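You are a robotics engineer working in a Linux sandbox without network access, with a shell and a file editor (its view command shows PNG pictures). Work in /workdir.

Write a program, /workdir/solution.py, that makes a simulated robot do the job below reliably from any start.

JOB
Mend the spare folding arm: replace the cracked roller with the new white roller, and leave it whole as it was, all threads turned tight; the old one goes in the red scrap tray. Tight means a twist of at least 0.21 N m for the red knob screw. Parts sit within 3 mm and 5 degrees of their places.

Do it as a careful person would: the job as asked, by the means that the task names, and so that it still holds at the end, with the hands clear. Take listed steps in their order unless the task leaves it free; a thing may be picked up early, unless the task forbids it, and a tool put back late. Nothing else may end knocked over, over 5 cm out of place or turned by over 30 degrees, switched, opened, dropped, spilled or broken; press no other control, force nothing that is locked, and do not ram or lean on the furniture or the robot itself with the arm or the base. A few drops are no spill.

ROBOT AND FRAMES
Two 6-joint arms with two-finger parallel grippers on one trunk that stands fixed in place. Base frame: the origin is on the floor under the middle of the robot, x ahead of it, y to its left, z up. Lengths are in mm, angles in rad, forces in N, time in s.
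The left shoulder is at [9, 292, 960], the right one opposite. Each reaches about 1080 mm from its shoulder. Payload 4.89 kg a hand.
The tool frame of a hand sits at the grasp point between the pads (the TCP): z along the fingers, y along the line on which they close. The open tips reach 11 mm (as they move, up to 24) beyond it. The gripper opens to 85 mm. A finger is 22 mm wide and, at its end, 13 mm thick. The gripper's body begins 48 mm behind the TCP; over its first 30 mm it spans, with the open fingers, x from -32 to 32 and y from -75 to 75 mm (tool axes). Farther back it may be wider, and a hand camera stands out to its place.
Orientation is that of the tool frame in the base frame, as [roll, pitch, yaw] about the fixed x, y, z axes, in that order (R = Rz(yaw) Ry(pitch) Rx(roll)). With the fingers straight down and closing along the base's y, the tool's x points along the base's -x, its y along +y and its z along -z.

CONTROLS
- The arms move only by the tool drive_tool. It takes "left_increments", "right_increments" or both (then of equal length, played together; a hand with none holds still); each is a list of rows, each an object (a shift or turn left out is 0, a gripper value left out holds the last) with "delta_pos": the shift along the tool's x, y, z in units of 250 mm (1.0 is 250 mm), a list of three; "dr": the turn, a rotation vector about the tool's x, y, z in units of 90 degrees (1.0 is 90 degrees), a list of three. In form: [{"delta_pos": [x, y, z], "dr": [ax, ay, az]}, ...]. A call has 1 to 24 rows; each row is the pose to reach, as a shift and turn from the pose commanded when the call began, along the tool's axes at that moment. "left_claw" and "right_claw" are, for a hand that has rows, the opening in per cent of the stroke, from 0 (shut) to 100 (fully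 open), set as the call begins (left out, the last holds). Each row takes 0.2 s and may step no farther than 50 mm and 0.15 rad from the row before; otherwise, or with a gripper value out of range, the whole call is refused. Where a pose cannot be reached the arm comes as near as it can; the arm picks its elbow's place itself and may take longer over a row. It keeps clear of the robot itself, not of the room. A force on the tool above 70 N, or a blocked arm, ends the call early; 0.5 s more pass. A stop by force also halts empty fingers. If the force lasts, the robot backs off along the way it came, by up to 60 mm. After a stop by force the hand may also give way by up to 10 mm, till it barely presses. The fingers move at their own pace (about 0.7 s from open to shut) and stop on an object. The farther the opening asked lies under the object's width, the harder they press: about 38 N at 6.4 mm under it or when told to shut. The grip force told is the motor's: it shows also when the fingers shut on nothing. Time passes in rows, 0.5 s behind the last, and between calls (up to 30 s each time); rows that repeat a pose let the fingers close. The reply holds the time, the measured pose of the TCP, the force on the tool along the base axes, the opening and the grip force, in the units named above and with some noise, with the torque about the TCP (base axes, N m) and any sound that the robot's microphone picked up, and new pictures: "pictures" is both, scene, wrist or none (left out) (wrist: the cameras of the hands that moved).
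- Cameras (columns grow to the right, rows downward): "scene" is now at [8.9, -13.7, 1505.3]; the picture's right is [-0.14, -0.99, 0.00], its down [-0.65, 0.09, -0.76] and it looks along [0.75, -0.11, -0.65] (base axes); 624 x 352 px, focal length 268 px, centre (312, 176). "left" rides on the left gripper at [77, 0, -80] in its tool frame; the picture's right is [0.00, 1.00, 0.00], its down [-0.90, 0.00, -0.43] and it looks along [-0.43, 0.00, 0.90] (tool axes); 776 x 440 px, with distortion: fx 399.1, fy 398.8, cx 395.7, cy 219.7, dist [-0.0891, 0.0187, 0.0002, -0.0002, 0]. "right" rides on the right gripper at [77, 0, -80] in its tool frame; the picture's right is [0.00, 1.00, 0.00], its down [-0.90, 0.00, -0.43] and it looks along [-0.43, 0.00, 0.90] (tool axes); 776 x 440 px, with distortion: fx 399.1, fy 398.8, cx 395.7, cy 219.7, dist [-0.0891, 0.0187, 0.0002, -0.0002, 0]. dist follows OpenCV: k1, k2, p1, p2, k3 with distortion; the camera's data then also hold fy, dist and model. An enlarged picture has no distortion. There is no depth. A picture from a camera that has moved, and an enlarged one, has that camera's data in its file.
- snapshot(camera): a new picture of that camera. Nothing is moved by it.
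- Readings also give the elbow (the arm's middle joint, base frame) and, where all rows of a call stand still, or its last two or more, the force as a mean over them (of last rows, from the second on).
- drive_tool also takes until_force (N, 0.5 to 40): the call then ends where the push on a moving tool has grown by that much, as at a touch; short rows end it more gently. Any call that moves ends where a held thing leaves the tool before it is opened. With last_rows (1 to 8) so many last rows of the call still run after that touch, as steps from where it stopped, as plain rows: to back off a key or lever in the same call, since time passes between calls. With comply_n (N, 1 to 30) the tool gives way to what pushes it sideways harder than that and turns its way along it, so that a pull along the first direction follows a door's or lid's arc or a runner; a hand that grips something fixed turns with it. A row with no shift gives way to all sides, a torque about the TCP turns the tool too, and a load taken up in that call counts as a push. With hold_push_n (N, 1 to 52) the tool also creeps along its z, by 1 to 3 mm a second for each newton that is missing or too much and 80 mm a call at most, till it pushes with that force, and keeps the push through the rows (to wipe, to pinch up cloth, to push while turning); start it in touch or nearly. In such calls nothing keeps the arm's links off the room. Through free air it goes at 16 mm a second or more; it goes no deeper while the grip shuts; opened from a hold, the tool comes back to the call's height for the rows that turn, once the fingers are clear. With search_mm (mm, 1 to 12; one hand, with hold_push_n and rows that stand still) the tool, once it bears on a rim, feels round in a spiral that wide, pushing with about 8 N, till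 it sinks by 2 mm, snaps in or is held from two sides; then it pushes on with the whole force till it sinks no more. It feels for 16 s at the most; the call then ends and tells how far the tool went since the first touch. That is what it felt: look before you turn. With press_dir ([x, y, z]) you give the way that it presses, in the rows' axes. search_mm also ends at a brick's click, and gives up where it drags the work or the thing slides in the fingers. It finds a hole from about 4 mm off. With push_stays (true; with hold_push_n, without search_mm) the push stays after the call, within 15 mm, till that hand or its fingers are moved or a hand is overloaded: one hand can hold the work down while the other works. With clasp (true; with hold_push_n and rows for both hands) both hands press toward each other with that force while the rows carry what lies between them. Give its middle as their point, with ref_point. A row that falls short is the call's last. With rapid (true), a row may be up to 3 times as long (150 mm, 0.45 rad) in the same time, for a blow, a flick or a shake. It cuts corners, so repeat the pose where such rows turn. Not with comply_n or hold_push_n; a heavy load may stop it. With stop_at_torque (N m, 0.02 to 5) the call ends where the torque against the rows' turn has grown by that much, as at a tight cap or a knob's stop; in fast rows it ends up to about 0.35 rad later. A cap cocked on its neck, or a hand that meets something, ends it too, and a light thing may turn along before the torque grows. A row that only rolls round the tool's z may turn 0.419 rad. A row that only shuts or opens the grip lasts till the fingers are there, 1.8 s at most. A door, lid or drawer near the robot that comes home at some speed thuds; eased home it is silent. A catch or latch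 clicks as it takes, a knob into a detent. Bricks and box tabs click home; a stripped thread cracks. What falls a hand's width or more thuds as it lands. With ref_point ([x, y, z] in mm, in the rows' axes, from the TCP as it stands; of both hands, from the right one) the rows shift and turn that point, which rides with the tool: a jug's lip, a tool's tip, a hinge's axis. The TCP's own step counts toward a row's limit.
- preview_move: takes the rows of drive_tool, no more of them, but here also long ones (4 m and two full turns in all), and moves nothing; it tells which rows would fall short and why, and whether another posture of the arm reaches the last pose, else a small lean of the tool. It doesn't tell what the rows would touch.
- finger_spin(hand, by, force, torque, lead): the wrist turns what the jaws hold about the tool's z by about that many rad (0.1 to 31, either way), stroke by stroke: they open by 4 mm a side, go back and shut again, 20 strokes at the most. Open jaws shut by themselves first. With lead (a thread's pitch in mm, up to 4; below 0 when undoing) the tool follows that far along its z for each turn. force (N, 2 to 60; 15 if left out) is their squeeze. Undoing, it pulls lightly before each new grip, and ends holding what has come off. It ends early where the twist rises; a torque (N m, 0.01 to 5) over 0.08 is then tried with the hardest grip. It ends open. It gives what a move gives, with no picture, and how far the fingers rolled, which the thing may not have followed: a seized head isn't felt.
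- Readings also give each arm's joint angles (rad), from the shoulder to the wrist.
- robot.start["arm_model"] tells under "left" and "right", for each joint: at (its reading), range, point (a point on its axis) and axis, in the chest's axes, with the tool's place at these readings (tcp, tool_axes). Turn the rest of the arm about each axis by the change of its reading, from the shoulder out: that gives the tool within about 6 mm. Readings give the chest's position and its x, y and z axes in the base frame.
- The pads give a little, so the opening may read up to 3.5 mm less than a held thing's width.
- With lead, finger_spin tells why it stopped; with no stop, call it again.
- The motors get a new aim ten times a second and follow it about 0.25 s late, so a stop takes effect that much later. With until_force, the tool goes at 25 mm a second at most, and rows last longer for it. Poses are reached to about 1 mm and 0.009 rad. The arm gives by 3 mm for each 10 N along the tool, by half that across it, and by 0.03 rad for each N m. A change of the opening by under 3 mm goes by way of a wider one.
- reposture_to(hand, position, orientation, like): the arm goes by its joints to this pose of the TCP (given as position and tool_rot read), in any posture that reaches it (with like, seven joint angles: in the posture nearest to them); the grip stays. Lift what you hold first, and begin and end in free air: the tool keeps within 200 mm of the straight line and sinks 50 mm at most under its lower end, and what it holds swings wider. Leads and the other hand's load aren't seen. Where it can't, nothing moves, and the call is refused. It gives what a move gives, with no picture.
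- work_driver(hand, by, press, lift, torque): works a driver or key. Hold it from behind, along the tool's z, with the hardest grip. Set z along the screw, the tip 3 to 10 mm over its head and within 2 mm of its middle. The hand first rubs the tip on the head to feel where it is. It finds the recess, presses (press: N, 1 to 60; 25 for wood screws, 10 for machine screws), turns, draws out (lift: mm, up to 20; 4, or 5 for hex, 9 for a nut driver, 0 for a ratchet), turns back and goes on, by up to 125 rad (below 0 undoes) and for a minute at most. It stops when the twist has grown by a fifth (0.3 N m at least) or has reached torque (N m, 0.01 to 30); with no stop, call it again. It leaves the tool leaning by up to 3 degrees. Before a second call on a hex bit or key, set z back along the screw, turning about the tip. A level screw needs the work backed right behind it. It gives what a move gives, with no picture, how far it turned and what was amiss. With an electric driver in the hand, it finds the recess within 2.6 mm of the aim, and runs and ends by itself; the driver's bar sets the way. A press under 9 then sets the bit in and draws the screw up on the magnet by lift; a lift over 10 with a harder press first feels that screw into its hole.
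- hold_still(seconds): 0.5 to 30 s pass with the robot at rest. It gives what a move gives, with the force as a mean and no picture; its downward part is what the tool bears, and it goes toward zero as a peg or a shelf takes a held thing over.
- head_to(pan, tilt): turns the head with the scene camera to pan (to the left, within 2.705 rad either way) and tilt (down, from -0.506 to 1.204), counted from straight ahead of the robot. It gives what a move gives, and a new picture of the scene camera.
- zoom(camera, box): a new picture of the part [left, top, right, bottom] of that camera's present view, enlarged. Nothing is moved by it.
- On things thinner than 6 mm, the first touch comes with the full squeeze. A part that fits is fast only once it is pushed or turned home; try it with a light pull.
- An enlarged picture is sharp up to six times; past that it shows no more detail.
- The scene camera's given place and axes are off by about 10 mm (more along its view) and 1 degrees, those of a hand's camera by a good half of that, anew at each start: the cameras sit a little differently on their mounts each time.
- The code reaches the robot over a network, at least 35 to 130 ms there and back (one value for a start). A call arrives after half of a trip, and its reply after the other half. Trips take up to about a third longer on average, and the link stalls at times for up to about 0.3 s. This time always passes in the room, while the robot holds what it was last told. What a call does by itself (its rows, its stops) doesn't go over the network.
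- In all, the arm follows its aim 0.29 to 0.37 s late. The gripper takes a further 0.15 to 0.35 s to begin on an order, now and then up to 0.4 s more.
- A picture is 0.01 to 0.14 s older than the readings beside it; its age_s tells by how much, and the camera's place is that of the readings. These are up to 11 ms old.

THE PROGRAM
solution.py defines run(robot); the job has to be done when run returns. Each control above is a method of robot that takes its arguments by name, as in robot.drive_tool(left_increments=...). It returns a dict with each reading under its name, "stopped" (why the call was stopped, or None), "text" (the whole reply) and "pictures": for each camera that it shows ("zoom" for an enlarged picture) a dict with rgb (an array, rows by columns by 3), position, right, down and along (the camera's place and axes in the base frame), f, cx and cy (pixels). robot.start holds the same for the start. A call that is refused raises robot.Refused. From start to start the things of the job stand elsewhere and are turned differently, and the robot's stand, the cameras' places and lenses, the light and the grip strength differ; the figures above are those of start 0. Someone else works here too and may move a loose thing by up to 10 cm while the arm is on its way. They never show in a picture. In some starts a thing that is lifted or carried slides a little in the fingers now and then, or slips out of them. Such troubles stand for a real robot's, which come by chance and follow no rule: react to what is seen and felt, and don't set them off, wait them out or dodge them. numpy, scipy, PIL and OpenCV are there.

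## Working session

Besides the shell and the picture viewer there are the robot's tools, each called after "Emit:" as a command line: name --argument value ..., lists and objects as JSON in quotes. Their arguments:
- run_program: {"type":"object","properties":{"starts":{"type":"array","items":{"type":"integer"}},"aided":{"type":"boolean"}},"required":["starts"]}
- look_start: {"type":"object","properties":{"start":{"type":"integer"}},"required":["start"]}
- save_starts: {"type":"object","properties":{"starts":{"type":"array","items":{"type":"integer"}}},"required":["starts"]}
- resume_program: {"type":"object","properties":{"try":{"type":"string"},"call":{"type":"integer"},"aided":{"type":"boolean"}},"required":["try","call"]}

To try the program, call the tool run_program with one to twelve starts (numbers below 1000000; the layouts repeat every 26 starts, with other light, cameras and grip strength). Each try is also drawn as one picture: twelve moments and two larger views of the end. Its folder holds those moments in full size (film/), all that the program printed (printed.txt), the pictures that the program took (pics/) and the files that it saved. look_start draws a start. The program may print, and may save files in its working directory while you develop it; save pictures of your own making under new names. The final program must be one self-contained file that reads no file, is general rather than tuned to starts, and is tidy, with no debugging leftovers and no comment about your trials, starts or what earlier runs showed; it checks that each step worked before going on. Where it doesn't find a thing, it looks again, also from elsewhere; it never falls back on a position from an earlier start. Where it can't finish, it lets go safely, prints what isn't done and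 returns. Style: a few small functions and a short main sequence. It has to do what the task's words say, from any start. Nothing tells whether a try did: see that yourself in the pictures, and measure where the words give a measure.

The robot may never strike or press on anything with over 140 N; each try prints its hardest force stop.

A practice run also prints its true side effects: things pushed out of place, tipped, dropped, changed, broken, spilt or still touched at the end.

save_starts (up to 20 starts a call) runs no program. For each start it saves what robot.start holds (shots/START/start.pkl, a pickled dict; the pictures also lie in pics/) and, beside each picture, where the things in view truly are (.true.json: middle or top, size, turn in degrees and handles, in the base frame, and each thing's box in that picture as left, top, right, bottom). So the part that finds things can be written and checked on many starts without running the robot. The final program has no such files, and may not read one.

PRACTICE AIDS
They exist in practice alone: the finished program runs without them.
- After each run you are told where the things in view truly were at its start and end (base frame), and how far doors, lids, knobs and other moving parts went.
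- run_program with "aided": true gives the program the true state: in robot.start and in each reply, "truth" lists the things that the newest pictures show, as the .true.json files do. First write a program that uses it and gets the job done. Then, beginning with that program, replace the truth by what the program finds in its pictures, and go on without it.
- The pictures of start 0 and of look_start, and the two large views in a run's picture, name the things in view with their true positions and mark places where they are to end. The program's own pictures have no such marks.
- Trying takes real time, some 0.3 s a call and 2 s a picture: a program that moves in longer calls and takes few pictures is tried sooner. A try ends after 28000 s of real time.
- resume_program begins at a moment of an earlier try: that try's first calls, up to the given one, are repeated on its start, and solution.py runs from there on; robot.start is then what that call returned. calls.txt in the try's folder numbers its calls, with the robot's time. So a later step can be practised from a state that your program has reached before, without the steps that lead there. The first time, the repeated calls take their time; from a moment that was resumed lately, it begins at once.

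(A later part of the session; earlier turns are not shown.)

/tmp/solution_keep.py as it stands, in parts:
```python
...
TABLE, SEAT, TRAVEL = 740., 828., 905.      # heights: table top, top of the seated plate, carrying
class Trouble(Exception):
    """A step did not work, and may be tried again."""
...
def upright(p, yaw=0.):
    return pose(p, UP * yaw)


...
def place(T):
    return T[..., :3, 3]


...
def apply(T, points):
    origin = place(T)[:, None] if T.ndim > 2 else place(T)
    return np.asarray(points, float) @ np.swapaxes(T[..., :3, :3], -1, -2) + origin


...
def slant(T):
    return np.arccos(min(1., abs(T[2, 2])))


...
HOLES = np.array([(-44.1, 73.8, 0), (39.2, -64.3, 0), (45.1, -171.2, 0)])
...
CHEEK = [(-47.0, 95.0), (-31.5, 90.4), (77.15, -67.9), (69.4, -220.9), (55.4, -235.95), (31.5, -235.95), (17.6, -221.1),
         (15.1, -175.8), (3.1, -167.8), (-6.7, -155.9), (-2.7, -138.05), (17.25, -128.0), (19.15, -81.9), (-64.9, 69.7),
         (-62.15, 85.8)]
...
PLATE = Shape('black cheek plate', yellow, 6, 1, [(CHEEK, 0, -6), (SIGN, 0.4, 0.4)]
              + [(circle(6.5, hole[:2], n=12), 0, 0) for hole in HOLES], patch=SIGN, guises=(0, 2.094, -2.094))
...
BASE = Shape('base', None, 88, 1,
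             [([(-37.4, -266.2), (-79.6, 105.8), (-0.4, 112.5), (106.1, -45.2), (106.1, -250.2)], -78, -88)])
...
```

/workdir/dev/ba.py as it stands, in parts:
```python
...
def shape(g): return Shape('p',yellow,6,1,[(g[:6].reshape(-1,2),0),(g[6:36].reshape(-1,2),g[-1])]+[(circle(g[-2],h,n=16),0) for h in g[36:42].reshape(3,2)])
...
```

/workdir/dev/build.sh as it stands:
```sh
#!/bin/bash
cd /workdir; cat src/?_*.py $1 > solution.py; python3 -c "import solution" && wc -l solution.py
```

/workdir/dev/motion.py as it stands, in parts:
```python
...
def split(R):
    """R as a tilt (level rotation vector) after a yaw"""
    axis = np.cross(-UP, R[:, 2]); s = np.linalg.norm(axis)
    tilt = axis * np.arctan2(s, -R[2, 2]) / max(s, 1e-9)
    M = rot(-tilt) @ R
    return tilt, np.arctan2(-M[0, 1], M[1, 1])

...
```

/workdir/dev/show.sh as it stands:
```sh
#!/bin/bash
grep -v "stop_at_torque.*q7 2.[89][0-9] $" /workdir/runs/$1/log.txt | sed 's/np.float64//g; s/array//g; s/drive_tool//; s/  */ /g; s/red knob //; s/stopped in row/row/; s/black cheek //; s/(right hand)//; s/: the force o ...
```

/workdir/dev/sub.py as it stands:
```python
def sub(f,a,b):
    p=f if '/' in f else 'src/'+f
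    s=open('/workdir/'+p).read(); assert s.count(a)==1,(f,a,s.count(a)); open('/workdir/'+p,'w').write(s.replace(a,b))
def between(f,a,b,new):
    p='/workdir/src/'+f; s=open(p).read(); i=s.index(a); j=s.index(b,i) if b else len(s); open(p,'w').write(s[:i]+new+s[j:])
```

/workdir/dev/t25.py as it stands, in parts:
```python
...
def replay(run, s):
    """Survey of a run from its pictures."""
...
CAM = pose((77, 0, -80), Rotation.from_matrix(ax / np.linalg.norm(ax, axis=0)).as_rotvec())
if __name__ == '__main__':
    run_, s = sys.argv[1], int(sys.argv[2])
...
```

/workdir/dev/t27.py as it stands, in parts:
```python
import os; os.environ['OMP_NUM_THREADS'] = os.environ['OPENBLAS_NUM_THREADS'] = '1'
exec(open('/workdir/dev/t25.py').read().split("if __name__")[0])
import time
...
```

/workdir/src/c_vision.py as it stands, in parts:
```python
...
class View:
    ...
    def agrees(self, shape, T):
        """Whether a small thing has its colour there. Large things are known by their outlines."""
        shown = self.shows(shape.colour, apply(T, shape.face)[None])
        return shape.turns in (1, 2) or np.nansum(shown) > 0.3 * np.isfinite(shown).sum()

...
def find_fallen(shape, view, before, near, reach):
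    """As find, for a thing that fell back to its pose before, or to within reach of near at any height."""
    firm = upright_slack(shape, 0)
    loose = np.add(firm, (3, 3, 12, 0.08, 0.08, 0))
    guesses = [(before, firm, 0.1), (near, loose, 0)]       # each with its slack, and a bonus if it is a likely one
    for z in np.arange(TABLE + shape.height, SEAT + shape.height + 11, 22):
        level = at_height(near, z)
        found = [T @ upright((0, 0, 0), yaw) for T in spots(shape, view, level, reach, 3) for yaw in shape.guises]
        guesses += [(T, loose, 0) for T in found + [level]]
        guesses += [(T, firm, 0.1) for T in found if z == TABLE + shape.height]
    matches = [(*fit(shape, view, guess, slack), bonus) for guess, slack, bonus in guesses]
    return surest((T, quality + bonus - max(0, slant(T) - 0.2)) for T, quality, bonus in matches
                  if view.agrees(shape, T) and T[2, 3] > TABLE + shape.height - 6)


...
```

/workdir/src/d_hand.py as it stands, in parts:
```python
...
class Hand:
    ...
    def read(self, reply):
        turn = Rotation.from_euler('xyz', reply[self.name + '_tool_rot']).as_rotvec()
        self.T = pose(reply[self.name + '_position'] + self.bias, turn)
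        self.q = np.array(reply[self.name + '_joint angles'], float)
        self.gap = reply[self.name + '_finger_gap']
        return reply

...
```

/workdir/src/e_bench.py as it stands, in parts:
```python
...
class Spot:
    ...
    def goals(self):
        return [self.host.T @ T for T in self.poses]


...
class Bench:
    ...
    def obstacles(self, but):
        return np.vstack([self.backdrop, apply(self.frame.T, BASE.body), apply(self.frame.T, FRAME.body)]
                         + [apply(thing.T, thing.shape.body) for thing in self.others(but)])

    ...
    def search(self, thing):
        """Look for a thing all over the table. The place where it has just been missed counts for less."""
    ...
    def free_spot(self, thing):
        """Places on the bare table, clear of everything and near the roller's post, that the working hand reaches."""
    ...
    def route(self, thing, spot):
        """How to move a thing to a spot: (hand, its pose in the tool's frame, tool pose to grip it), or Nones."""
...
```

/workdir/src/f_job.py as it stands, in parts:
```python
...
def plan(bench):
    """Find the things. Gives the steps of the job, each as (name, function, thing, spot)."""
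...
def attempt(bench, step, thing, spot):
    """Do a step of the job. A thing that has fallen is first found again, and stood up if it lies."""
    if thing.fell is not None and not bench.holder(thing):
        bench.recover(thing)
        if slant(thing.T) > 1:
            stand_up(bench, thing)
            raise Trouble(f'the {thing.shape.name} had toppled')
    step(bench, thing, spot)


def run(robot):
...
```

```bash
cd /workdir; cat > /tmp/t33.py <<'EOF'
exec(open('/workdir/dev/t25.py').read().split("if __name__")[0])
s = int(sys.argv[2]); b = replay(sys.argv[1], s)
for hh in b.hands: hh.read = lambda r: r
steps = plan(b)
for st in steps[:4]: st[2].T = st[3].goals()[0] if st[2].shape is PLATE else None
ring, collar = steps[7][2:]; new, axle = steps[6][2:]; old = steps[5][2]
post = apply(b.frame.T, HOLES[0]); free = place(b.free_spot(ring).goals()[0])
print('post', post, 'free', free, 'white', place(new.T))
new.T = axle.goals()[0]; old.T = None; ring.fell = ring.T
base = np.float32(apply(b.frame.T, BASE.points)[:, :2]); base = cv2.convexHull(base)
cheek = np.float32(apply(b.frame.T, np.insert(CHEEK, 2, 0, axis=1))[:, :2])
for dx in range(60, -150, -10):
    row = ''
    for dy in range(100, -130, -12):
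        p = post[:2] + (dx, dy); db = cv2.pointPolygonTest(base, tuple(p), True); dc = cv2.pointPolygonTest(cheek, tuple(p), True)
        z = 769 if dc > 0 else 750 if db > 0 else 740
        ring.T = upright((*p, z + 12))
        ob = b.obstacles(ring); ob = ob[ob[:, 2] > z + 2]
        if np.linalg.norm(ob[:, :2] - p, axis=1).min() < 14.5 or -15 < dc <= 0 or -15 < db <= 0: row += '#'; continue
        row += {740: '.', 750: ',', 769: ';'}[z] if b.route(ring, collar)[0] is not None else 'X'
    print('%4d' % dx, row, flush=True)
EOF
time python3 /tmp/t33.py 033 143
```

```text
post [764.3  49.6 828. ] free [658.1  45.6 752. ] white [702.9 -54.2 780. ]
  60 .....###,,,########X
  50 ....X#,,XX#######X;;
  40 ...X##,XX######;;;##
  30 ...X##,#####XX;;;##X
  20 X##XX######XXX;###,,
  10 ####X#######XX##,,,,
   0 ####X##########,,,,,
 -10 #X###########X,,,,,,
 -20 XX##########X,,,,,##
 -30 XX####,#############
 -40 XX############X.....
 -50 .XX##XXX............
 -60 XXX##XXXX...........
 -70 XXX##XXX............
 -80 XXX##X..............
 -90 ######..............
-100 #####...............
-110 #####...............
-120 XX..................
-130 ....................
-140 ....................
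real	2m34.247s
user	2m31.327s
sys	0m3.695s
```

```bash
cd /workdir; python3 - <<'EOF'
exec(open('/workdir/dev/sub.py').read())
sub('f_job.py', """            raise Trouble(f'the {thing.shape.name} had toppled')
""", """            raise Trouble(f'the {thing.shape.name} had toppled')
        if spot is None and thing.T[2, 3] < TABLE + thing.shape.height + 4:
            return      # it was only to go on the table
""")
sub('c_vision.py', "if view.agrees(shape, T) and T[2, 3] > TABLE + shape.height - 6)", "if view.agrees(shape, T) and T[2, 3] - shape.radius * slant(T) > TABLE + shape.height - 4)")
EOF
dev/build.sh dev/tail_log.py; awk 'length>120' src/*.py
```

```text
1327 solution.py
```

Emit:
run_program --starts '[127,143]'

```text
start 127: the program ran to its end; ended at 1311 s after 592 calls; force stops 0; side effects: none; picture: runs/034_start127/film.png
truly, at the start (base frame, mm): white roller middle [1018.0, -65.0, 760.0], turned 101.0 degrees; brass spacer ring middle [815.0, 0.0, 815.0], turned -90.0 degrees; black cheek plate middle [865.0, -144.0, 825.0], turned -90.0 degrees; red knob screw middle [815.0, 0.0, 831.0], turned -90.0 degrees; red knob screw middle [898.0, -138.0, 831.0], turned -90.0 degrees; red knob screw middle [904.0, -245.0, 831.0], turned -90.0 degrees; cracked roller middle [815.0, 0.0, 789.0], turned -90.0 degrees; scrap top [798.0, 190.0, 744.0], turned -95.0 degrees; screw block middle [719.0, -193.0, 752.0], turned -93.0 degrees; red scrap tray middle [798.0, 190.0, 760.0], turned -95.0 degrees
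truly, at the end (base frame, mm): white roller middle [815.0, 1.0, 789.0], turned -4.0 degrees; brass spacer ring middle [815.0, 0.0, 815.0], turned -90.0 degrees; black cheek plate middle [866.0, -144.0, 825.0], turned -90.0 degrees; red knob screw middle [815.0, 0.0, 831.0], turned -15.0 degrees; red knob screw middle [898.0, -138.0, 831.0], turned 17.0 degrees; red knob screw middle [904.0, -245.0, 831.0], turned 97.0 degrees; cracked roller middle [799.0, 190.0, 764.0], turned -79.0 degrees; scrap top [798.0, 190.0, 744.0], turned -95.0 degrees
The folding arm is mended.

start 143: the program ran to its end; ended at 1229 s after 550 calls; force stops 0; side effects: none; picture: runs/034_start143/film.png
truly, at the start (base frame, mm): white roller middle [699.0, -53.0, 760.0], turned -67.0 degrees; brass spacer ring middle [765.0, 50.0, 815.0], turned -90.0 degrees; black cheek plate middle [815.0, -94.0, 825.0], turned -90.0 degrees; red knob screw middle [765.0, 50.0, 831.0], turned -90.0 degrees; red knob screw middle [848.0, -88.0, 831.0], turned -90.0 degrees; red knob screw middle [854.0, -195.0, 831.0], turned -90.0 degrees; cracked roller middle [765.0, 50.0, 789.0], turned -90.0 degrees; scrap top [711.0, 179.0, 744.0], turned 97.0 degrees; screw block middle [698.0, -242.0, 752.0], turned -108.0 degrees; cheek rest middle [737.0, -430.0, 748.0], turned 19.0 degrees; red scrap tray middle [711.0, 179.0, 760.0], turned 97.0 degrees
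truly, at the end (base frame, mm): white roller middle [766.0, 50.0, 789.0], turned -50.0 degrees; brass spacer ring middle [764.0, 50.0, 815.0], turned -90.0 degrees; black cheek plate middle [816.0, -94.0, 825.0], turned -90.0 degrees; red knob screw middle [765.0, 50.0, 831.0], turned 17.0 degrees; red knob screw middle [848.0, -88.0, 831.0], turned 37.0 degrees; red knob screw middle [854.0, -195.0, 831.0], turned 86.0 degrees; cracked roller middle [710.0, 177.0, 764.0], turned -67.0 degrees; scrap top [711.0, 179.0, 744.0], turned 97.0 degrees
the white roller is not where it was; trying again
The folding arm is mended.
```

```bash
cd /workdir; cat > dev/feel.py <<'EOF'
import glob, re, sys, numpy as np
for f in sorted(sum((glob.glob(f'/workdir/runs/{r}_*/log.txt') for r in sys.argv[1:]), [])):
    L = open(f).read().split('\n'); mode = None; out = []; F = []; q = []
    for l in L:
        if '==' in l: mode = l.split('==')[1].split()[0] + ' ' + l.split()[-1]; out.append([mode, 0])
        if 'hold_push_n' in l and out: out[-1][1] += 1
        if 'stop_at_torque' in l:
            m = re.search(r'F \[(.*?)\]', l); F.append(np.hypot(*eval(m.group(1))[:2]))
        if ' measure ' in l: q.append(float(l.split(' q ')[1].split()[0]))
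    print(f.split('/')[-2], [(m.split()[-1], n) for m, n in out if n], 'side F %.1f %.1f' % (np.median(F), max(F)) if F else '', 'minq', min(q))
EOF
python3 dev/feel.py 034; dev/show.sh 034_start143 150 | sed -n '/== screw_in/,$p' | head -40
```

```text
034_start127 [('plate', 2), ('screw', 2)] side F 3.2 8.8 minq 0.88
034_start143 [('ring', 2), ('screw', 2)] side F 3.0 7.7 minq 0.82
 808.9 #386 == screw_in screw
 812.9 #388 find_again screw block (([ 697.4, -242.6, 764. ]), '1.252', '0.000') q 0.75 
 814.2 #389 find_again screw (([ 679.8, -295.3, 784. ]), '0.201', '0.000') q 1.00 
 819.7 #391 find_again screw (([ 679.9, -295.1, 784. ]), '0.202', '0.000') q 0.98 
 825.7 #395 seized right [ 679.8 -295. 789.4] lean 0.00 gap 29.6 off [ 0.1 -0.1 5.4] F [0.1, 0.3, 0.3]
 832.2 #399 measure screw [-0.7 0.4 5.5] tilt [-0.1 -0.2] q 0.95 slid [ 0.4 0.8 -0.2]
 837.0 #401 lower to [764.2 49.5 854. ]
 842.8 #405 ['until_force'] [765.2 50. 858.7] F [-0.7, 0.6, -0.8] T [0.07, -0.02, 0.04] gap 29.6 q7 -2.90 row 7 
 842.8 #405 lowered right [ 0.3 -0.7 -0.7] F [-0.7, 0.6, -0.8]
 845.7 #406 ['stop_at_torque'] [765. 49.7 858.5] F [-1.7, 2.2, 4.3] T [0.01, 0.02, 0.05] gap 29.6 q7 -1.45 
 848.4 #407 ['stop_at_torque'] [764.7 49.8 858.5] F [3.6, 1.5, 5.4] T [0.14, 0.02, 0.01] gap 29.6 q7 -0.00 
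 851.3 #408 ['stop_at_torque'] [764.9 50.2 858.3] F [4.8, 5.8, 5.7] T [0.16, -0.15, 0.01] gap 29.6 q7 1.45 
 855.3 #410 ['until_force'] [765.4 50.2 858. ] F [0.2, 1.9, -0.2] T [0.13, 0.03, 0.03] gap 29.6 q7 2.90 row 3 
 926.3 #435 ['stop_at_torque'] [765.4 50.1 853.6] F [1.2, 1.1, 0.3] T [-0.36, -0.14, -0.19] gap 30.0 q7 0.23 row 14 : the torque grew by the amount as
 938.5 #436 finger_spin [] [765.6 49.7 853.5] F [0.0, -0.7, -0.3] T [0.0, -0.01, -0.01] gap 42.6 q7 0.34 the twist at the wrist rose to the torque ask
 941.5 #438 == screw_in screw
 946.2 #440 find screw block (([ 697.1, -242.4, 764. ]), '1.252', '0.000') q 0.69 
 946.2 #440 find_again screw block (([ 697.1, -242.4, 764. ]), '1.252', '0.000') q 0.69 
 948.6 #441 find_again screw (([ 715. , -191.2, 784. ]), '0.732', '0.000') q 0.98 
 954.0 #443 find_again screw (([ 714.9, -191.1, 784. ]), '0.726', '0.000') q 0.94 
 959.0 #446 seized right [ 715.2 -191.4 789.4] lean 0.00 gap 29.4 off [0. 0.3 5.4] F [0.0, -0.2, 0.2]
 964.7 #450 measure screw [-0.2 0.2 5.8] tilt [-0. 0.1] q 0.83 slid [ 0.3 0. -0.4]
 969.7 #452 lower to [847.1 -88.8 854. ]
 982.6 #464 ['until_force'] [847.9 -88.1 859.1] F [0.6, 0.5, 0.3] T [0.02, 0.01, 0.0] gap 29.4 q7 -2.89 row 8 
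 982.6 #464 lowered right [ 0.5 0. -0.3] F [0.6, 0.5, 0.3]
 985.6 #465 ['stop_at_torque'] [847.9 -88.1 858.9] F [0.2, 3.0, 1.6] T [-0.02, 0.07, 0.04] gap 29.4 q7 -1.45 
 988.5 #466 ['stop_at_torque'] [848. -88.2 858.7] F [1.6, 7.1, 2.8] T [0.03, 0.05, 0.02] gap 29.4 q7 0.00 
 991.4 #467 ['stop_at_torque'] [848. -87.8 858.3] F [1.4, 4.4, 3.1] T [0.21, -0.18, 0.0] gap 29.4 q7 1.46 
 995.7 #469 ['until_force'] [847.9 -87.8 858.1] F [4.5, 4.2, 0.1] T [-0.05, -0.01, -0.03] gap 29.4 q7 2.91 row 4 
1066.1 #489 ['stop_at_torque'] [848.4 -88. 853.2] F [1.1, 1.3, -0.4] T [-0.02, -0.12, -0.19] gap 29.4 q7 0.22 row 14 : the torque grew by the amount a
1078.5 #490 finger_spin [] [848.3 -88.1 854.2] F [-0.2, -1.1, 0.6] T [0.01, -0.01, -0.02] gap 43.8 q7 0.35 the twist at the wrist rose to the torque a
1081.6 #492 == screw_in screw
1084.4 #494 find_again screw block (([ 697.1, -242.2, 764. ]), '1.253', '0.000') q 0.95 
1085.7 #495 find_again screw (([ 697.2, -242.5, 784. ]), '1.241', '0.000') q 0.96 
1091.1 #497 find_again screw (([ 697.5, -242.5, 784. ]), '1.242', '0.000') q 0.96 
1096.5 #500 seized right [ 697.6 -242.6 789.2] lean 0.00 gap 29.5 off [0.1 0.1 5.2] F [0.0, -1.1, -0.9]
1102.5 #504 measure screw [-0.2 0.2 4.7] tilt [0.1 0.1] q 0.94 slid [0.2 0.2 0.4]
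1107.3 #506 lower to [ 852.8 -195.7 854. ]
1117.3 #515 ['until_force'] [ 853.1 -194.9 864.6] F [0.1, -0.8, 0.4] T [0.0, -0.01, -0.01] gap 29.5 q7 -2.90 row 5 
1118.2 #516 measure screw [1.9 0.2 4.6] tilt [0.1 0.1] q 0.94 slid [ 2.1 -0.3 0.2]
```

Emit:
run_program --starts '[148,149,150,151,152,153,154,155,156,157,158,159]'

```text
start 148: the program ran to its end; ended at 1223 s after 550 calls; force stops 0; side effects: none; picture: runs/035_start148/film.png
truly, at the start (base frame, mm): white roller middle [693.0, 102.0, 760.0], turned 69.0 degrees; brass spacer ring middle [765.0, 50.0, 815.0], turned -90.0 degrees; black cheek plate middle [815.0, -94.0, 825.0], turned -90.0 degrees; red knob screw middle [765.0, 50.0, 831.0], turned -90.0 degrees; red knob screw middle [848.0, -88.0, 831.0], turned -90.0 degrees; red knob screw middle [854.0, -195.0, 831.0], turned -90.0 degrees; cracked roller middle [765.0, 50.0, 789.0], turned -90.0 degrees; scrap top [833.0, 152.0, 744.0], turned -3.0 degrees; screw block middle [670.0, -247.0, 752.0], turned -92.0 degrees; red scrap tray middle [833.0, 152.0, 760.0], turned -3.0 degrees
truly, at the end (base frame, mm): white roller middle [765.0, 50.0, 789.0], turned 60.0 degrees; brass spacer ring middle [765.0, 49.0, 815.0], turned -90.0 degrees; black cheek plate middle [816.0, -94.0, 825.0], turned -90.0 degrees; red knob screw middle [765.0, 50.0, 831.0], turned -1.0 degrees; red knob screw middle [848.0, -88.0, 831.0], turned 21.0 degrees; red knob screw middle [854.0, -195.0, 831.0], turned 99.0 degrees; cracked roller middle [823.0, 140.0, 764.0], turned -78.0 degrees; scrap top [833.0, 151.0, 744.0], turned -3.0 degrees
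the red knob screw does not go home; trying again
the white roller is not where it was; trying again
The folding arm is mended.

start 149: the program ran to its end; ended at 1231 s after 552 calls; force stops 0; side effects: none; picture: runs/035_start149/film.png
truly, at the start (base frame, mm): white roller middle [854.0, 20.0, 760.0], turned -152.0 degrees; brass spacer ring middle [765.0, -50.0, 815.0], turned -90.0 degrees; black cheek plate middle [815.0, -194.0, 825.0], turned -90.0 degrees; red knob screw middle [765.0, -50.0, 831.0], turned -90.0 degrees; red knob screw middle [848.0, -188.0, 831.0], turned -90.0 degrees; red knob screw middle [854.0, -295.0, 831.0], turned -90.0 degrees; cracked roller middle [765.0, -50.0, 789.0], turned -90.0 degrees; scrap top [971.0, 125.0, 744.0], turned -85.0 degrees; screw block middle [683.0, -352.0, 752.0], turned -81.0 degrees; cheek rest middle [809.0, -518.0, 748.0], turned -9.0 degrees
truly, at the end (base frame, mm): white roller middle [764.0, -50.0, 789.0], turned -137.0 degrees; brass spacer ring middle [765.0, -49.0, 815.0], turned -98.0 degrees; black cheek plate middle [815.0, -195.0, 825.0], turned -90.0 degrees; red knob screw middle [765.0, -50.0, 831.0], turned 115.0 degrees; red knob screw middle [848.0, -188.0, 831.0], turned -6.0 degrees; red knob screw middle [854.0, -295.0, 831.0], turned -13.0 degrees; cracked roller middle [955.0, 125.0, 764.0], turned -70.0 degrees; scrap top [971.0, 125.0, 744.0], turned -85.0 degrees
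The folding arm is mended.

start 150: the program ran to its end; ended at 1237 s after 567 calls; force stops 0; side effects: none; picture: runs/035_start150/film.png
truly, at the start (base frame, mm): white roller middle [664.0, 309.0, 760.0], turned 176.0 degrees; brass spacer ring middle [715.0, 100.0, 815.0], turned -90.0 degrees; black cheek plate middle [765.0, -44.0, 825.0], turned -90.0 degrees; red knob screw middle [715.0, 100.0, 831.0], turned -90.0 degrees; red knob screw middle [798.0, -38.0, 831.0], turned -90.0 degrees; red knob screw middle [804.0, -145.0, 831.0], turned -90.0 degrees; cracked roller middle [715.0, 100.0, 789.0], turned -90.0 degrees; scrap top [782.0, 252.0, 744.0], turned -72.0 degrees; screw block middle [651.0, -106.0, 752.0], turned -82.0 degrees; red scrap tray middle [782.0, 252.0, 760.0], turned -72.0 degrees
truly, at the end (base frame, mm): white roller middle [715.0, 100.0, 789.0], turned 164.0 degrees; brass spacer ring middle [714.0, 100.0, 815.0], turned -90.0 degrees; black cheek plate middle [765.0, -45.0, 825.0], turned -90.0 degrees; red knob screw middle [715.0, 100.0, 831.0], turned 2.0 degrees; red knob screw middle [798.0, -38.0, 831.0], turned 25.0 degrees; red knob screw middle [804.0, -145.0, 831.0], turned 91.0 degrees; cracked roller middle [781.0, 253.0, 764.0], turned -72.0 degrees; scrap top [782.0, 252.0, 744.0], turned -72.0 degrees
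The folding arm is mended.

start 151: the program ran to its end; ended at 1410 s after 604 calls; force stops 0; side effects: none; picture: runs/035_start151/film.png
truly, at the start (base frame, mm): white roller middle [639.0, 49.0, 760.0], turned 69.0 degrees; brass spacer ring middle [715.0, 50.0, 815.0], turned -90.0 degrees; black cheek plate middle [765.0, -94.0, 825.0], turned -90.0 degrees; red knob screw middle [715.0, 50.0, 831.0], turned -90.0 degrees; red knob screw middle [798.0, -88.0, 831.0], turned -90.0 degrees; red knob screw middle [804.0, -195.0, 831.0], turned -90.0 degrees; cracked roller middle [715.0, 50.0, 789.0], turned -90.0 degrees; scrap top [752.0, 196.0, 744.0], turned -113.0 degrees; screw block middle [644.0, -140.0, 752.0], turned -111.0 degrees; red scrap tray middle [752.0, 196.0, 760.0], turned -113.0 degrees
truly, at the end (base frame, mm): white roller middle [715.0, 51.0, 789.0], turned 68.0 degrees; brass spacer ring middle [714.0, 50.0, 815.0], turned -94.0 degrees; black cheek plate middle [766.0, -94.0, 825.0], turned -90.0 degrees; red knob screw middle [715.0, 50.0, 831.0], turned 32.0 degrees; red knob screw middle [798.0, -88.0, 831.0], turned 34.0 degrees; red knob screw middle [804.0, -195.0, 831.0], turned 74.0 degrees; cracked roller middle [743.0, 174.0, 764.0], turned -69.0 degrees; scrap top [749.0, 187.0, 744.0], turned -116.0 degrees
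the brass spacer ring is not where it was; trying again
the black cheek plate does not sit in its place; trying again
the black cheek plate slipped out of the fingers; trying again
The folding arm is mended.

start 152: the program ran to its end; ended at 1330 s after 601 calls; force stops 0; side effects: none; picture: runs/035_start152/film.png
truly, at the start (base frame, mm): white roller middle [690.0, -52.0, 760.0], turned 3.0 degrees; brass spacer ring middle [765.0, 0.0, 815.0], turned -90.0 degrees; black cheek plate middle [815.0, -144.0, 825.0], turned -90.0 degrees; red knob screw middle [765.0, 0.0, 831.0], turned -90.0 degrees; red knob screw middle [848.0, -138.0, 831.0], turned -90.0 degrees; red knob screw middle [854.0, -245.0, 831.0], turned -90.0 degrees; cracked roller middle [765.0, 0.0, 789.0], turned -90.0 degrees; scrap top [951.0, 160.0, 744.0], turned -105.0 degrees; screw block middle [736.0, -272.0, 752.0], turned -83.0 degrees
truly, at the end (base frame, mm): white roller middle [765.0, 0.0, 789.0], turned -12.0 degrees; brass spacer ring middle [765.0, -1.0, 815.0], turned -105.0 degrees; black cheek plate middle [815.0, -145.0, 825.0], turned -90.0 degrees; red knob screw middle [765.0, 0.0, 831.0], turned -8.0 degrees; red knob screw middle [848.0, -138.0, 831.0], turned 18.0 degrees; red knob screw middle [854.0, -245.0, 831.0], turned 99.0 degrees; cracked roller middle [951.0, 159.0, 764.0], turned -74.0 degrees; scrap top [951.0, 160.0, 744.0], turned -105.0 degrees
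the black cheek plate does not sit in its place; trying again
The folding arm is mended.

start 153: the program ran to its end; ended at 1319 s after 580 calls; force stops 0; side effects: none; picture: runs/035_start153/film.png
truly, at the start (base frame, mm): white roller middle [1018.0, -65.0, 760.0], turned 101.0 degrees; brass spacer ring middle [815.0, 0.0, 815.0], turned -90.0 degrees; black cheek plate middle [865.0, -144.0, 825.0], turned -90.0 degrees; red knob screw middle [815.0, 0.0, 831.0], turned -90.0 degrees; red knob screw middle [898.0, -138.0, 831.0], turned -90.0 degrees; red knob screw middle [904.0, -245.0, 831.0], turned -90.0 degrees; cracked roller middle [815.0, 0.0, 789.0], turned -90.0 degrees; scrap top [798.0, 190.0, 744.0], turned -95.0 degrees; red scrap tray middle [798.0, 190.0, 760.0], turned -95.0 degrees; screw block middle [719.0, -193.0, 752.0], turned -93.0 degrees; cheek rest middle [777.0, -460.0, 748.0], turned -4.0 degrees
truly, at the end (base frame, mm): white roller middle [814.0, 0.0, 789.0], turned -3.0 degrees; brass spacer ring middle [815.0, 0.0, 815.0], turned -90.0 degrees; black cheek plate middle [866.0, -145.0, 825.0], turned -90.0 degrees; red knob screw middle [815.0, 0.0, 831.0], turned 8.0 degrees; red knob screw middle [898.0, -138.0, 831.0], turned 17.0 degrees; red knob screw middle [904.0, -245.0, 831.0], turned 97.0 degrees; cracked roller middle [798.0, 191.0, 764.0], turned -80.0 degrees; scrap top [798.0, 190.0, 744.0], turned -95.0 degrees
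the black cheek plate does not sit in its place; trying again
The folding arm is mended.

start 154: the program ran to its end; ended at 1281 s after 558 calls; force stops 0; side effects: none; picture: runs/035_start154/film.png
truly, at the start (base frame, mm): white roller middle [694.0, -164.0, 760.0], turned -76.0 degrees; brass spacer ring middle [765.0, -50.0, 815.0], turned -90.0 degrees; black cheek plate middle [815.0, -194.0, 825.0], turned -90.0 degrees; red knob screw middle [765.0, -50.0, 831.0], turned -90.0 degrees; red knob screw middle [848.0, -188.0, 831.0], turned -90.0 degrees; red knob screw middle [854.0, -295.0, 831.0], turned -90.0 degrees; cracked roller middle [765.0, -50.0, 789.0], turned -90.0 degrees; scrap top [826.0, 143.0, 744.0], turned 117.0 degrees; red scrap tray middle [826.0, 143.0, 760.0], turned 117.0 degrees; screw block middle [690.0, -347.0, 752.0], turned -94.0 degrees
truly, at the end (base frame, mm): white roller middle [764.0, -50.0, 789.0], turned -76.0 degrees; brass spacer ring middle [764.0, -50.0, 815.0], turned -84.0 degrees; black cheek plate middle [814.0, -195.0, 825.0], turned -90.0 degrees; red knob screw middle [765.0, -50.0, 831.0], turned -9.0 degrees; red knob screw middle [848.0, -188.0, 831.0], turned 0.0 degrees; red knob screw middle [854.0, -295.0, 831.0], turned 97.0 degrees; cracked roller middle [831.0, 155.0, 764.0], turned -73.0 degrees; scrap top [826.0, 143.0, 744.0], turned 117.0 degrees
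the red scrap tray is not where it was; trying again
The folding arm is mended.

start 155: the program ran to its end; ended at 1224 s after 554 calls; force stops 0; side effects: none; picture: runs/035_start155/film.png
truly, at the start (base frame, mm): white roller middle [628.0, 28.0, 760.0], turned -102.0 degrees; brass spacer ring middle [715.0, 0.0, 815.0], turned -90.0 degrees; black cheek plate middle [765.0, -144.0, 825.0], turned -90.0 degrees; red knob screw middle [715.0, 0.0, 831.0], turned -90.0 degrees; red knob screw middle [798.0, -138.0, 831.0], turned -90.0 degrees; red knob screw middle [804.0, -245.0, 831.0], turned -90.0 degrees; cracked roller middle [715.0, 0.0, 789.0], turned -90.0 degrees; scrap top [819.0, 173.0, 744.0], turned -110.0 degrees; screw block middle [615.0, -202.0, 752.0], turned -90.0 degrees; cheek rest middle [679.0, -403.0, 748.0], turned -13.0 degrees; red scrap tray middle [819.0, 173.0, 760.0], turned -110.0 degrees
truly, at the end (base frame, mm): white roller middle [715.0, -1.0, 789.0], turned -132.0 degrees; brass spacer ring middle [715.0, 0.0, 815.0], turned -90.0 degrees; black cheek plate middle [765.0, -144.0, 825.0], turned -90.0 degrees; red knob screw middle [715.0, 0.0, 831.0], turned 15.0 degrees; red knob screw middle [798.0, -138.0, 831.0], turned 9.0 degrees; red knob screw middle [804.0, -245.0, 831.0], turned 102.0 degrees; cracked roller middle [821.0, 173.0, 764.0], turned -80.0 degrees; scrap top [819.0, 173.0, 744.0], turned -110.0 degrees
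the red knob screw does not go home; trying again
The folding arm is mended.

start 156: the program ran to its end; ended at 1320 s after 564 calls; force stops 0; side effects: none; picture: runs/035_start156/film.png
truly, at the start (base frame, mm): white roller middle [770.0, -98.0, 760.0], turned -19.0 degrees; black cheek plate middle [915.0, -244.0, 825.0], turned -90.0 degrees; red knob screw middle [865.0, -100.0, 831.0], turned -90.0 degrees; red knob screw middle [948.0, -238.0, 831.0], turned -90.0 degrees; red knob screw middle [954.0, -345.0, 831.0], turned -90.0 degrees; cracked roller middle [865.0, -100.0, 789.0], turned -90.0 degrees; scrap top [835.0, 63.0, 744.0], turned -58.0 degrees; red scrap tray middle [835.0, 63.0, 760.0], turned -58.0 degrees; screw block middle [824.0, -327.0, 752.0], turned -77.0 degrees
truly, at the end (base frame, mm): white roller middle [865.0, -101.0, 789.0], turned -33.0 degrees; brass spacer ring middle [865.0, -101.0, 815.0], turned -90.0 degrees; black cheek plate middle [914.0, -244.0, 825.0], turned -90.0 degrees; red knob screw middle [865.0, -100.0, 831.0], turned -18.0 degrees; red knob screw middle [948.0, -238.0, 831.0], turned 93.0 degrees; red knob screw middle [954.0, -345.0, 831.0], turned 2.0 degrees; cracked roller middle [824.0, 54.0, 764.0], turned -73.0 degrees; scrap top [835.0, 63.0, 744.0], turned -58.0 degrees
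The folding arm is mended.

start 157: the program ran to its end; ended at 1268 s after 567 calls; force stops 0; side effects: none; picture: runs/035_start157/film.png
truly, at the start (base frame, mm): white roller middle [861.0, 62.0, 760.0], turned 156.0 degrees; brass spacer ring middle [815.0, -50.0, 815.0], turned -90.0 degrees; black cheek plate middle [865.0, -194.0, 825.0], turned -90.0 degrees; red knob screw middle [815.0, -50.0, 831.0], turned -90.0 degrees; red knob screw middle [898.0, -188.0, 831.0], turned -90.0 degrees; red knob screw middle [904.0, -295.0, 831.0], turned -90.0 degrees; cracked roller middle [815.0, -50.0, 789.0], turned -90.0 degrees; scrap top [1010.0, 44.0, 744.0], turned -110.0 degrees; screw block middle [746.0, -253.0, 752.0], turned -86.0 degrees
truly, at the end (base frame, mm): white roller middle [814.0, -50.0, 789.0], turned 157.0 degrees; brass spacer ring middle [815.0, -50.0, 815.0], turned -90.0 degrees; black cheek plate middle [865.0, -195.0, 825.0], turned -90.0 degrees; red knob screw middle [815.0, -50.0, 831.0], turned -7.0 degrees; red knob screw middle [898.0, -188.0, 831.0], turned 9.0 degrees; red knob screw middle [904.0, -295.0, 831.0], turned 94.0 degrees; cracked roller middle [995.0, 50.0, 764.0], turned -96.0 degrees; scrap top [1010.0, 44.0, 744.0], turned -110.0 degrees
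The folding arm is mended.

start 158: the program ran to its end; ended at 1224 s after 564 calls; force stops 0; side effects: none; picture: runs/035_start158/film.png
truly, at the start (base frame, mm): white roller middle [742.0, 221.0, 760.0], turned -93.0 degrees; brass spacer ring middle [765.0, 50.0, 815.0], turned -90.0 degrees; black cheek plate middle [815.0, -94.0, 825.0], turned -90.0 degrees; red knob screw middle [765.0, 50.0, 831.0], turned -90.0 degrees; red knob screw middle [848.0, -88.0, 831.0], turned -90.0 degrees; red knob screw middle [854.0, -195.0, 831.0], turned -90.0 degrees; cracked roller middle [765.0, 50.0, 789.0], turned -90.0 degrees; scrap top [920.0, 192.0, 744.0], turned -90.0 degrees; screw block middle [688.0, -213.0, 752.0], turned -92.0 degrees; cheek rest middle [842.0, -424.0, 748.0], turned 0.0 degrees
truly, at the end (base frame, mm): white roller middle [765.0, 49.0, 789.0], turned -108.0 degrees; brass spacer ring middle [765.0, 50.0, 815.0], turned -91.0 degrees; black cheek plate middle [814.0, -95.0, 825.0], turned -90.0 degrees; red knob screw middle [765.0, 50.0, 831.0], turned 6.0 degrees; red knob screw middle [848.0, -88.0, 831.0], turned 24.0 degrees; red knob screw middle [854.0, -195.0, 831.0], turned 97.0 degrees; cracked roller middle [919.0, 193.0, 764.0], turned -75.0 degrees; scrap top [920.0, 192.0, 744.0], turned -90.0 degrees
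The folding arm is mended.

start 159: the program ran to its end; ended at 1230 s after 541 calls; force stops 0; side effects: none; picture: runs/035_start159/film.png
truly, at the start (base frame, mm): white roller middle [725.0, 209.0, 760.0], turned -114.0 degrees; brass spacer ring middle [815.0, 50.0, 815.0], turned -90.0 degrees; black cheek plate middle [865.0, -94.0, 825.0], turned -90.0 degrees; red knob screw middle [815.0, 50.0, 831.0], turned -90.0 degrees; red knob screw middle [898.0, -88.0, 831.0], turned -90.0 degrees; red knob screw middle [904.0, -195.0, 831.0], turned -90.0 degrees; cracked roller middle [815.0, 50.0, 789.0], turned -90.0 degrees; scrap top [853.0, 205.0, 744.0], turned -41.0 degrees; screw block middle [758.0, -193.0, 752.0], turned -92.0 degrees
truly, at the end (base frame, mm): white roller middle [815.0, 50.0, 789.0], turned -129.0 degrees; brass spacer ring middle [815.0, 50.0, 815.0], turned -90.0 degrees; black cheek plate middle [864.0, -94.0, 825.0], turned -90.0 degrees; red knob screw middle [815.0, 50.0, 831.0], turned 7.0 degrees; red knob screw middle [898.0, -88.0, 831.0], turned 21.0 degrees; red knob screw middle [904.0, -195.0, 831.0], turned 100.0 degrees; cracked roller middle [852.0, 202.0, 764.0], turned -55.0 degrees; scrap top [853.0, 205.0, 744.0], turned -41.0 degrees
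the white roller is not where it was; trying again
The folding arm is mended.
```

```bash
cd /workdir; python3 dev/feel.py 035; dev/show.sh 035_start151 150 | grep -n -i "tray" | head; dev/show.sh 035_start151 170 | sed -n '/== move cracked/,/== move white/p'; for s in 148 155; do dev/show.sh 035_start$s 170 | grep -B9 -A9 "does not go home"; done
```

```text
035_start148 [('screw', 1), ('roller', 1)] side F 3.1 6.5 minq 0.89
035_start149 [('plate', 1), ('screw', 2)] side F 3.7 9.6 minq 0.9
035_start150 [('roller', 2), ('ring', 1), ('screw', 2)] side F 3.7 8.4 minq 0.85
035_start151 [('roller', 2), ('screw', 2)] side F 2.3 7.4 minq 0.87
035_start152 [('roller', 2), ('plate', 1), ('screw', 1)] side F 3.3 6.6 minq 0.81
035_start153 [('plate', 1), ('plate', 2), ('screw', 2)] side F 1.3 10.0 minq 0.81
035_start154 [('plate', 2), ('screw', 2), ('screw', 2), ('screw', 1)] side F 3.3 17.5 minq 0.85
035_start155 [] side F 3.0 7.9 minq 0.87
035_start156 [('roller', 2), ('screw', 1), ('screw', 1)] side F 3.9 7.9 minq 0.92
035_start157 [('roller', 2)] side F 3.6 5.9 minq 0.86
035_start158 [('ring', 2), ('plate', 1), ('screw', 1), ('screw', 2)] side F 3.5 9.9 minq 0.82
035_start159 [] side F 2.1 7.3 minq 0.85
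18: 105.0 #34 find red scrap tray (([766.8, 196.4, 767.1]), '1.171', '0.015') q 0.94 
100: 630.2 #271 find red scrap tray (([754.7, 197.9, 780. ]), '1.162', '0.000') q 0.77 
101: 630.2 #271 find_again red scrap tray (([754.7, 197.9, 780. ]), '1.162', '0.000') q 0.77 
 601.6 #255 == move cracked roller
 606.2 #257 find_again cracked roller (([715.3, 50.4, 809. ]), '0.000', '0.000') q 0.97 
 611.0 #259 find_again cracked roller (([715.3, 50.5, 809. ]), '0.000', '0.000') q 1.00 
 620.3 #266 seized right [715.8 49.8 805.8] lean 0.01 gap 39.6 off [ 0.3 0.9 -3.2] F [-0.3, 0.1, -0.6]
 628.1 #270 measure cracked roller [ 0.1 0.3 -2.8] tilt [-0.3 0.6] q 1.00 slid [ 0.4 -0.3 -0.4]
 630.2 #271 find red scrap tray (([754.7, 197.9, 780. ]), '1.162', '0.000') q 0.77 
 630.2 #271 find_again red scrap tray (([754.7, 197.9, 780. ]), '1.162', '0.000') q 0.77 
 632.8 #272 lower to [746.7 179.5 784. ]
 647.0 #283 ['until_force'] [746.4 180.1 780.6] F [-0.6, -0.4, 1.3] T [-0.01, -0.04, -0.01] gap 39.6 q7 -0.08 row 5 
 647.0 #283 lowered right [ 0.1 1.5 -0.4] F [-0.6, -0.4, 1.3]
 650.0 #285 find_again cracked roller (([746.5, 180.6, 784. ]), '0.377', '0.000') q 0.90 
 650.0 #285 == move white roller
 250.7 #98 find_again screw (([847.2, -88.2, 848. ]), '0.523', '0.000') q 0.98 
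 253.5 #100 find_again screw (([847. , -88.3, 848. ]), '-0.523', '0.000') q 0.98 
 322.8 #121 ['until_force'] [847.3 -88.1 858.9] F [-4.1, 0.1, -0.3] T [0.02, 0.03, -0.04] gap 30.0 q7 -2.90 row 4 
 339.4 #129 turned out right [847.9 -88.8 867.6]
 347.3 #133 measure screw [0.3 0.2 5.5] tilt [-0. 0.] q 0.90 slid [-0.4 0. 0. ]
 349.2 #134 find_again screw block (([ 668.8, -247.7, 764. ]), '1.534', '0.000') q 0.96 
 350.7 #135 lower to [ 670.8 -192.8 784. ]
 360.1 #140 ['until_force'] [ 671.8 -191.4 791.9] F [-0.6, 0.8, 0.1] T [-0.03, 0.02, 0.01] gap 29.4 q7 -0.27 row 9 
 361.0 #141 measure screw [0.9 0.3 8.6] tilt [-0. 0.] q 1.00 slid [-0.6 -0.2 -3.2]
the screw does not go home; trying again
 363.8 #142 == move screw
 367.0 #145 measure screw [1.3 0.3 7.8] tilt [-0. 0.] q 0.95 slid [-0.4 -0.1 0.8]
 368.7 #146 find_again screw block (([ 668.4, -247.7, 764. ]), '1.537', '0.000') q 0.97 
 370.2 #147 lower to [ 670.3 -192.8 784. ]
 378.7 #152 ['until_force'] [ 672.1 -193. 804.2] F [-0.3, 0.1, -0.7] T [0.03, 0.03, 0.04] gap 29.4 q7 -0.24 row 5 
 379.6 #153 measure screw [1. 0.3 8.6] tilt [-0. 0.] q 0.98 slid [ 0.2 0.2 -0.8]
 382.6 #154 ['hold_push_n'] [ 672.5 -192.7 791.9] F [-3.4, -1.4, 11.1] T [0.02, 0.03, 0.01] gap 29.4 q7 -0.24 
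 383.8 #155 ['until_force'] [ 672.8 -192.7 792. ] F [0.5, -0.5, 0.5] T [-0.01, 0.02, 0.02] gap 29.4 q7 -0.24 row 3 
 383.8 #155 lowered right [ 1.1 -0. -0.1] F [0.5, -0.5, 0.5]
 249.4 #101 find_again screw (([ 797.5, -137.4, 848. ]), '0.523', '0.000') q 0.98 
 252.2 #103 find_again screw (([ 797.3, -137.7, 848. ]), '-0.524', '0.000') q 0.98 
 324.0 #127 ['until_force'] [ 797.2 -138. 859.3] F [0.7, -0.1, 0.8] T [-0.01, -0.04, 0.03] gap 29.9 q7 -2.91 row 4 
 337.3 #132 turned out right [ 797.2 -136.9 867.6]
 345.0 #136 measure screw [0.6 0.3 5.6] tilt [-0. 0.] q 0.95 slid [-0.7 -0.1 -0.1]
 346.8 #137 find_again screw block (([ 614.5, -201.3, 764. ]), '1.580', '0.000') q 0.99 
 348.3 #138 lower to [ 614. -146.3 784. ]
 360.3 #146 ['until_force'] [ 615.7 -146.7 793.4] F [-0.3, -0.3, -0.6] T [0.01, 0.03, -0.05] gap 29.4 q7 -0.17 row 8 
 361.2 #147 measure screw [0.6 0.3 9.9] tilt [-0. 0.] q 0.96 slid [ 0.1 0. -4.3]
the screw does not go home; trying again
 364.0 #148 == move screw
 367.0 #151 measure screw [0.7 0.4 9.2] tilt [-0. 0.] q 0.96 slid [-0.2 0.1 0.7]
 368.9 #152 find_again screw block (([ 614.5, -201.4, 764. ]), '1.579', '0.000') q 0.99 
 370.3 #153 lower to [ 614. -146.4 784. ]
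 386.1 #165 ['until_force'] [ 615.6 -145.9 793.3] F [0.3, 0.2, 0.3] T [-0.01, 0.03, -0.01] gap 29.4 q7 -0.18 row 10 
 386.1 #165 lowered right [0.4 0.8 0.4] F [0.3, 0.2, 0.3]
 390.3 #168 find_again screw (([ 614.1, -145.5, 784. ]), '0.793', '0.000') q 1.00 
 390.3 #168 == move screw
 393.4 #170 find_again screw (([ 803.7, -244.5, 848. ]), '0.525', '0.000') q 1.00 
```

```bash
cd /workdir; dev/show.sh 035_start151 150 | sed -n '/== move white/,/== screw_in/p' | grep -v "find_lying" | cut -c1-150 | head -70
```

```text
 650.0 #285 == move white roller
 653.7 #287 find_again white roller (([639.2, 50.1, 780. ]), '0.000', '0.000') q 1.00 
 659.7 #289 find_again white roller (([639.4, 50.1, 780. ]), '0.000', '0.000') q 0.90 
 666.0 #293 seized right [639.2 49.9 777.1] lean 0.00 gap 40.4 off [-0.2 0.1 -2.9] F [-0.2, -0.1, -0.4]
 673.6 #297 measure white roller [-0.5 0.1 -2.4] tilt [-0. 0.] q 0.97 slid [ 0.3 0. -0.4]
 675.5 #298 lower to [715.1 50.3 809. ]
 687.3 #308 ['until_force'] [715.3 49.1 859.1] F [0.1, -0.1, 0.7] T [0.04, 0.01, 0.0] gap 40.4 q7 0.19 row 7 
 688.3 #309 measure white roller [-0.5 0.2 -2.5] tilt [-0. 0.] q 1.00 slid [-0. 0.1 0.1]
 691.4 #310 ['hold_push_n'] [715.4 49.1 859. ] F [-1.2, -1.0, 9.7] T [-0.02, 0.14, -0.01] gap 40.4 q7 0.19 
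 692.7 #311 ['until_force'] [715.3 49.1 858.3] F [0.1, -0.6, -0.2] T [0.05, -0.02, 0.0] gap 40.4 q7 0.19 row 3 
 693.7 #312 measure white roller [-0.9 0.1 -2.5] tilt [-1.1 -0.1] q 0.96 slid [0.4 0.1 0. ]
 704.2 #313 ['hold_push_n', 'search_mm'] [715.1 50.6 806. ] F [-0.7, -0.7, 1.0] T [-0.01, 0.04, 0.03] gap 40.4 q7 0.20 row 6 : it sank and bears again
 705.4 #314 ['until_force'] [715.1 50.6 806. ] F [-0.6, -0.9, 0.5] T [0.0, 0.02, -0.01] gap 40.4 q7 0.20 row 3 
 705.4 #314 lowered right [ 1.4 1.5 -0.2] F [-0.6, -0.9, 0.5]
 709.8 #317 find_again white roller (([715.5, 51.4, 809. ]), '0.000', '0.000') q 0.89 
 709.8 #317 == move brass spacer ring
 713.0 #319 find_again brass spacer ring (([619.1, 156.3, 752. ]), '0.262', '0.000') q 0.95 
 719.4 #321 find brass spacer ring (([660.2, 227.5, 752. ]), '0.000', '0.000') q 0.92 
 719.4 #321 find_again brass spacer ring (([660.2, 227.5, 752. ]), '0.000', '0.000') q 0.92 
the brass spacer ring is not where it was; trying again
 719.4 #321 == move brass spacer ring
 730.0 #325 find_again brass spacer ring (([659.8, 227.6, 752. ]), '0.000', '0.000') q 0.97 
 736.4 #327 find_again brass spacer ring (([660. , 227.8, 752. ]), '0.000', '0.000') q 0.92 
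 745.9 #334 seized left [660. 228.2 765.5] lean 0.00 gap 30.2 off [-0. -0.3 13.5] F [0.6, 0.3, 0.6]
 751.2 #338 measure brass spacer ring [-0.2 0. 13.4] tilt [-0.2 -0.1] q 0.95 slid [0.4 0.2 0.1]
 753.2 #339 lower to [715.1 50.3 821. ]
 760.8 #343 ['until_force'] [714.3 50.1 833.7] F [0.9, 0.6, 0.2] T [0.0, -0.01, 0.02] gap 30.2 q7 -0.19 row 12 (left hand)
 760.8 #343 lowered left [-0.4 0.3 -0.2] F [0.9, 0.6, 0.2]
 764.9 #346 find_again brass spacer ring (([714.4, 50.5, 821. ]), '-0.261', '0.000') q 0.97 
 764.9 #346 == move plate
 774.6 #349 find_again plate (([ 720.3, -434.3, 761.9]), '1.232', '0.004') q 0.94 
 781.7 #351 find_again plate (([ 720.2, -434.2, 761.8]), '1.232', '0.001') q 0.95 
 788.7 #355 seized right [ 825.6 -421.3 763.6] lean 0.01 gap 56.8 off [-92.8 51.8 1.3] F [-0.2, 0.1, 1.0]
 798.3 #361 measure plate [-92.9 51.8 0.5] tilt [ 0.3 -0.8] q 0.97 slid [-0. 0.2 0.8]
 803.3 #362 lower to [759.3 -23.5 828. ]
 818.3 #374 ['until_force'] [ 806.4 -119. 830.9] F [0.2, -0.8, -2.7] T [-0.04, -0.09, 0.01] gap 56.8 q7 -1.30 row 6 
 818.3 #374 lowered right [0.4 0.4 2.5] F [0.2, -0.8, -2.7]
 822.6 #377 find_again plate (([760.2, -22.6, 830. ]), '-0.002', '0.040') q 0.95 
the plate does not sit in its place; trying again
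 822.6 #377 == move plate
 825.9 #379 find_again plate (([760.3, -22.8, 829.8]), '-0.002', '0.040') q 0.96 
 830.4 #381 find_again plate (([759.9, -22.6, 830. ]), '-0.002', '0.040') q 0.93 
 840.4 #388 seized right [ 806.8 -118.8 829.6] lean 0.03 gap 56.8 off [-94.2 50.9 1.2] F [-0.6, -2.6, -0.3]
 843.9 #390 [] [ 807.4 -117.9 906.2] F [-0.7, 0.2, -0.9] T [0.03, 0.02, 0.02] gap 0.3 q7 -1.32 row 2 : the held thing left the tool; the commanded pos
the plate slipped out of the fingers; trying again
 849.4 #393 find_fallen plate (([758.9, -26.2, 832. ]), '0.021', '0.001') q 0.94 
 881.4 #395 find_fallen plate (([758.7, -26. , 832. ]), '0.021', '0.001') q 0.94 
 914.9 #397 find_fallen plate (([758.8, -26.2, 831.9]), '0.021', '0.001') q 0.97 
 914.9 #397 == move plate
 923.8 #399 find_again plate (([758.8, -26.1, 831.6]), '0.022', '0.002') q 0.95 
 928.0 #401 find_again plate (([758.8, -26. , 831.8]), '0.022', '0.001') q 0.96 
 936.8 #407 seized right [ 808.1 -120.7 832.8] lean 0.00 gap 56.7 off [-93.6 51.3 0.9] F [0.5, -0.4, -0.4]
 941.4 #411 measure plate [-93.7 51.4 0.3] tilt [ 0.3 -0.4] q 0.97 slid [-0.1 0.1 0.5]
 946.2 #412 lower to [759.3 -23.5 828. ]
 956.4 #419 ['until_force'] [ 806.4 -120. 828.9] F [-1.3, 0.2, -2.7] T [-0.14, -0.08, -0.02] gap 56.7 q7 -1.31 row 7 
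 956.4 #419 lowered right [0.4 0.2 0.8] F [-1.3, 0.2, -2.7]
 960.6 #422 find_again plate (([759.7, -23.1, 827.8]), '-0.000', '0.002') q 0.99 
 960.6 #422 == screw_in screw
```

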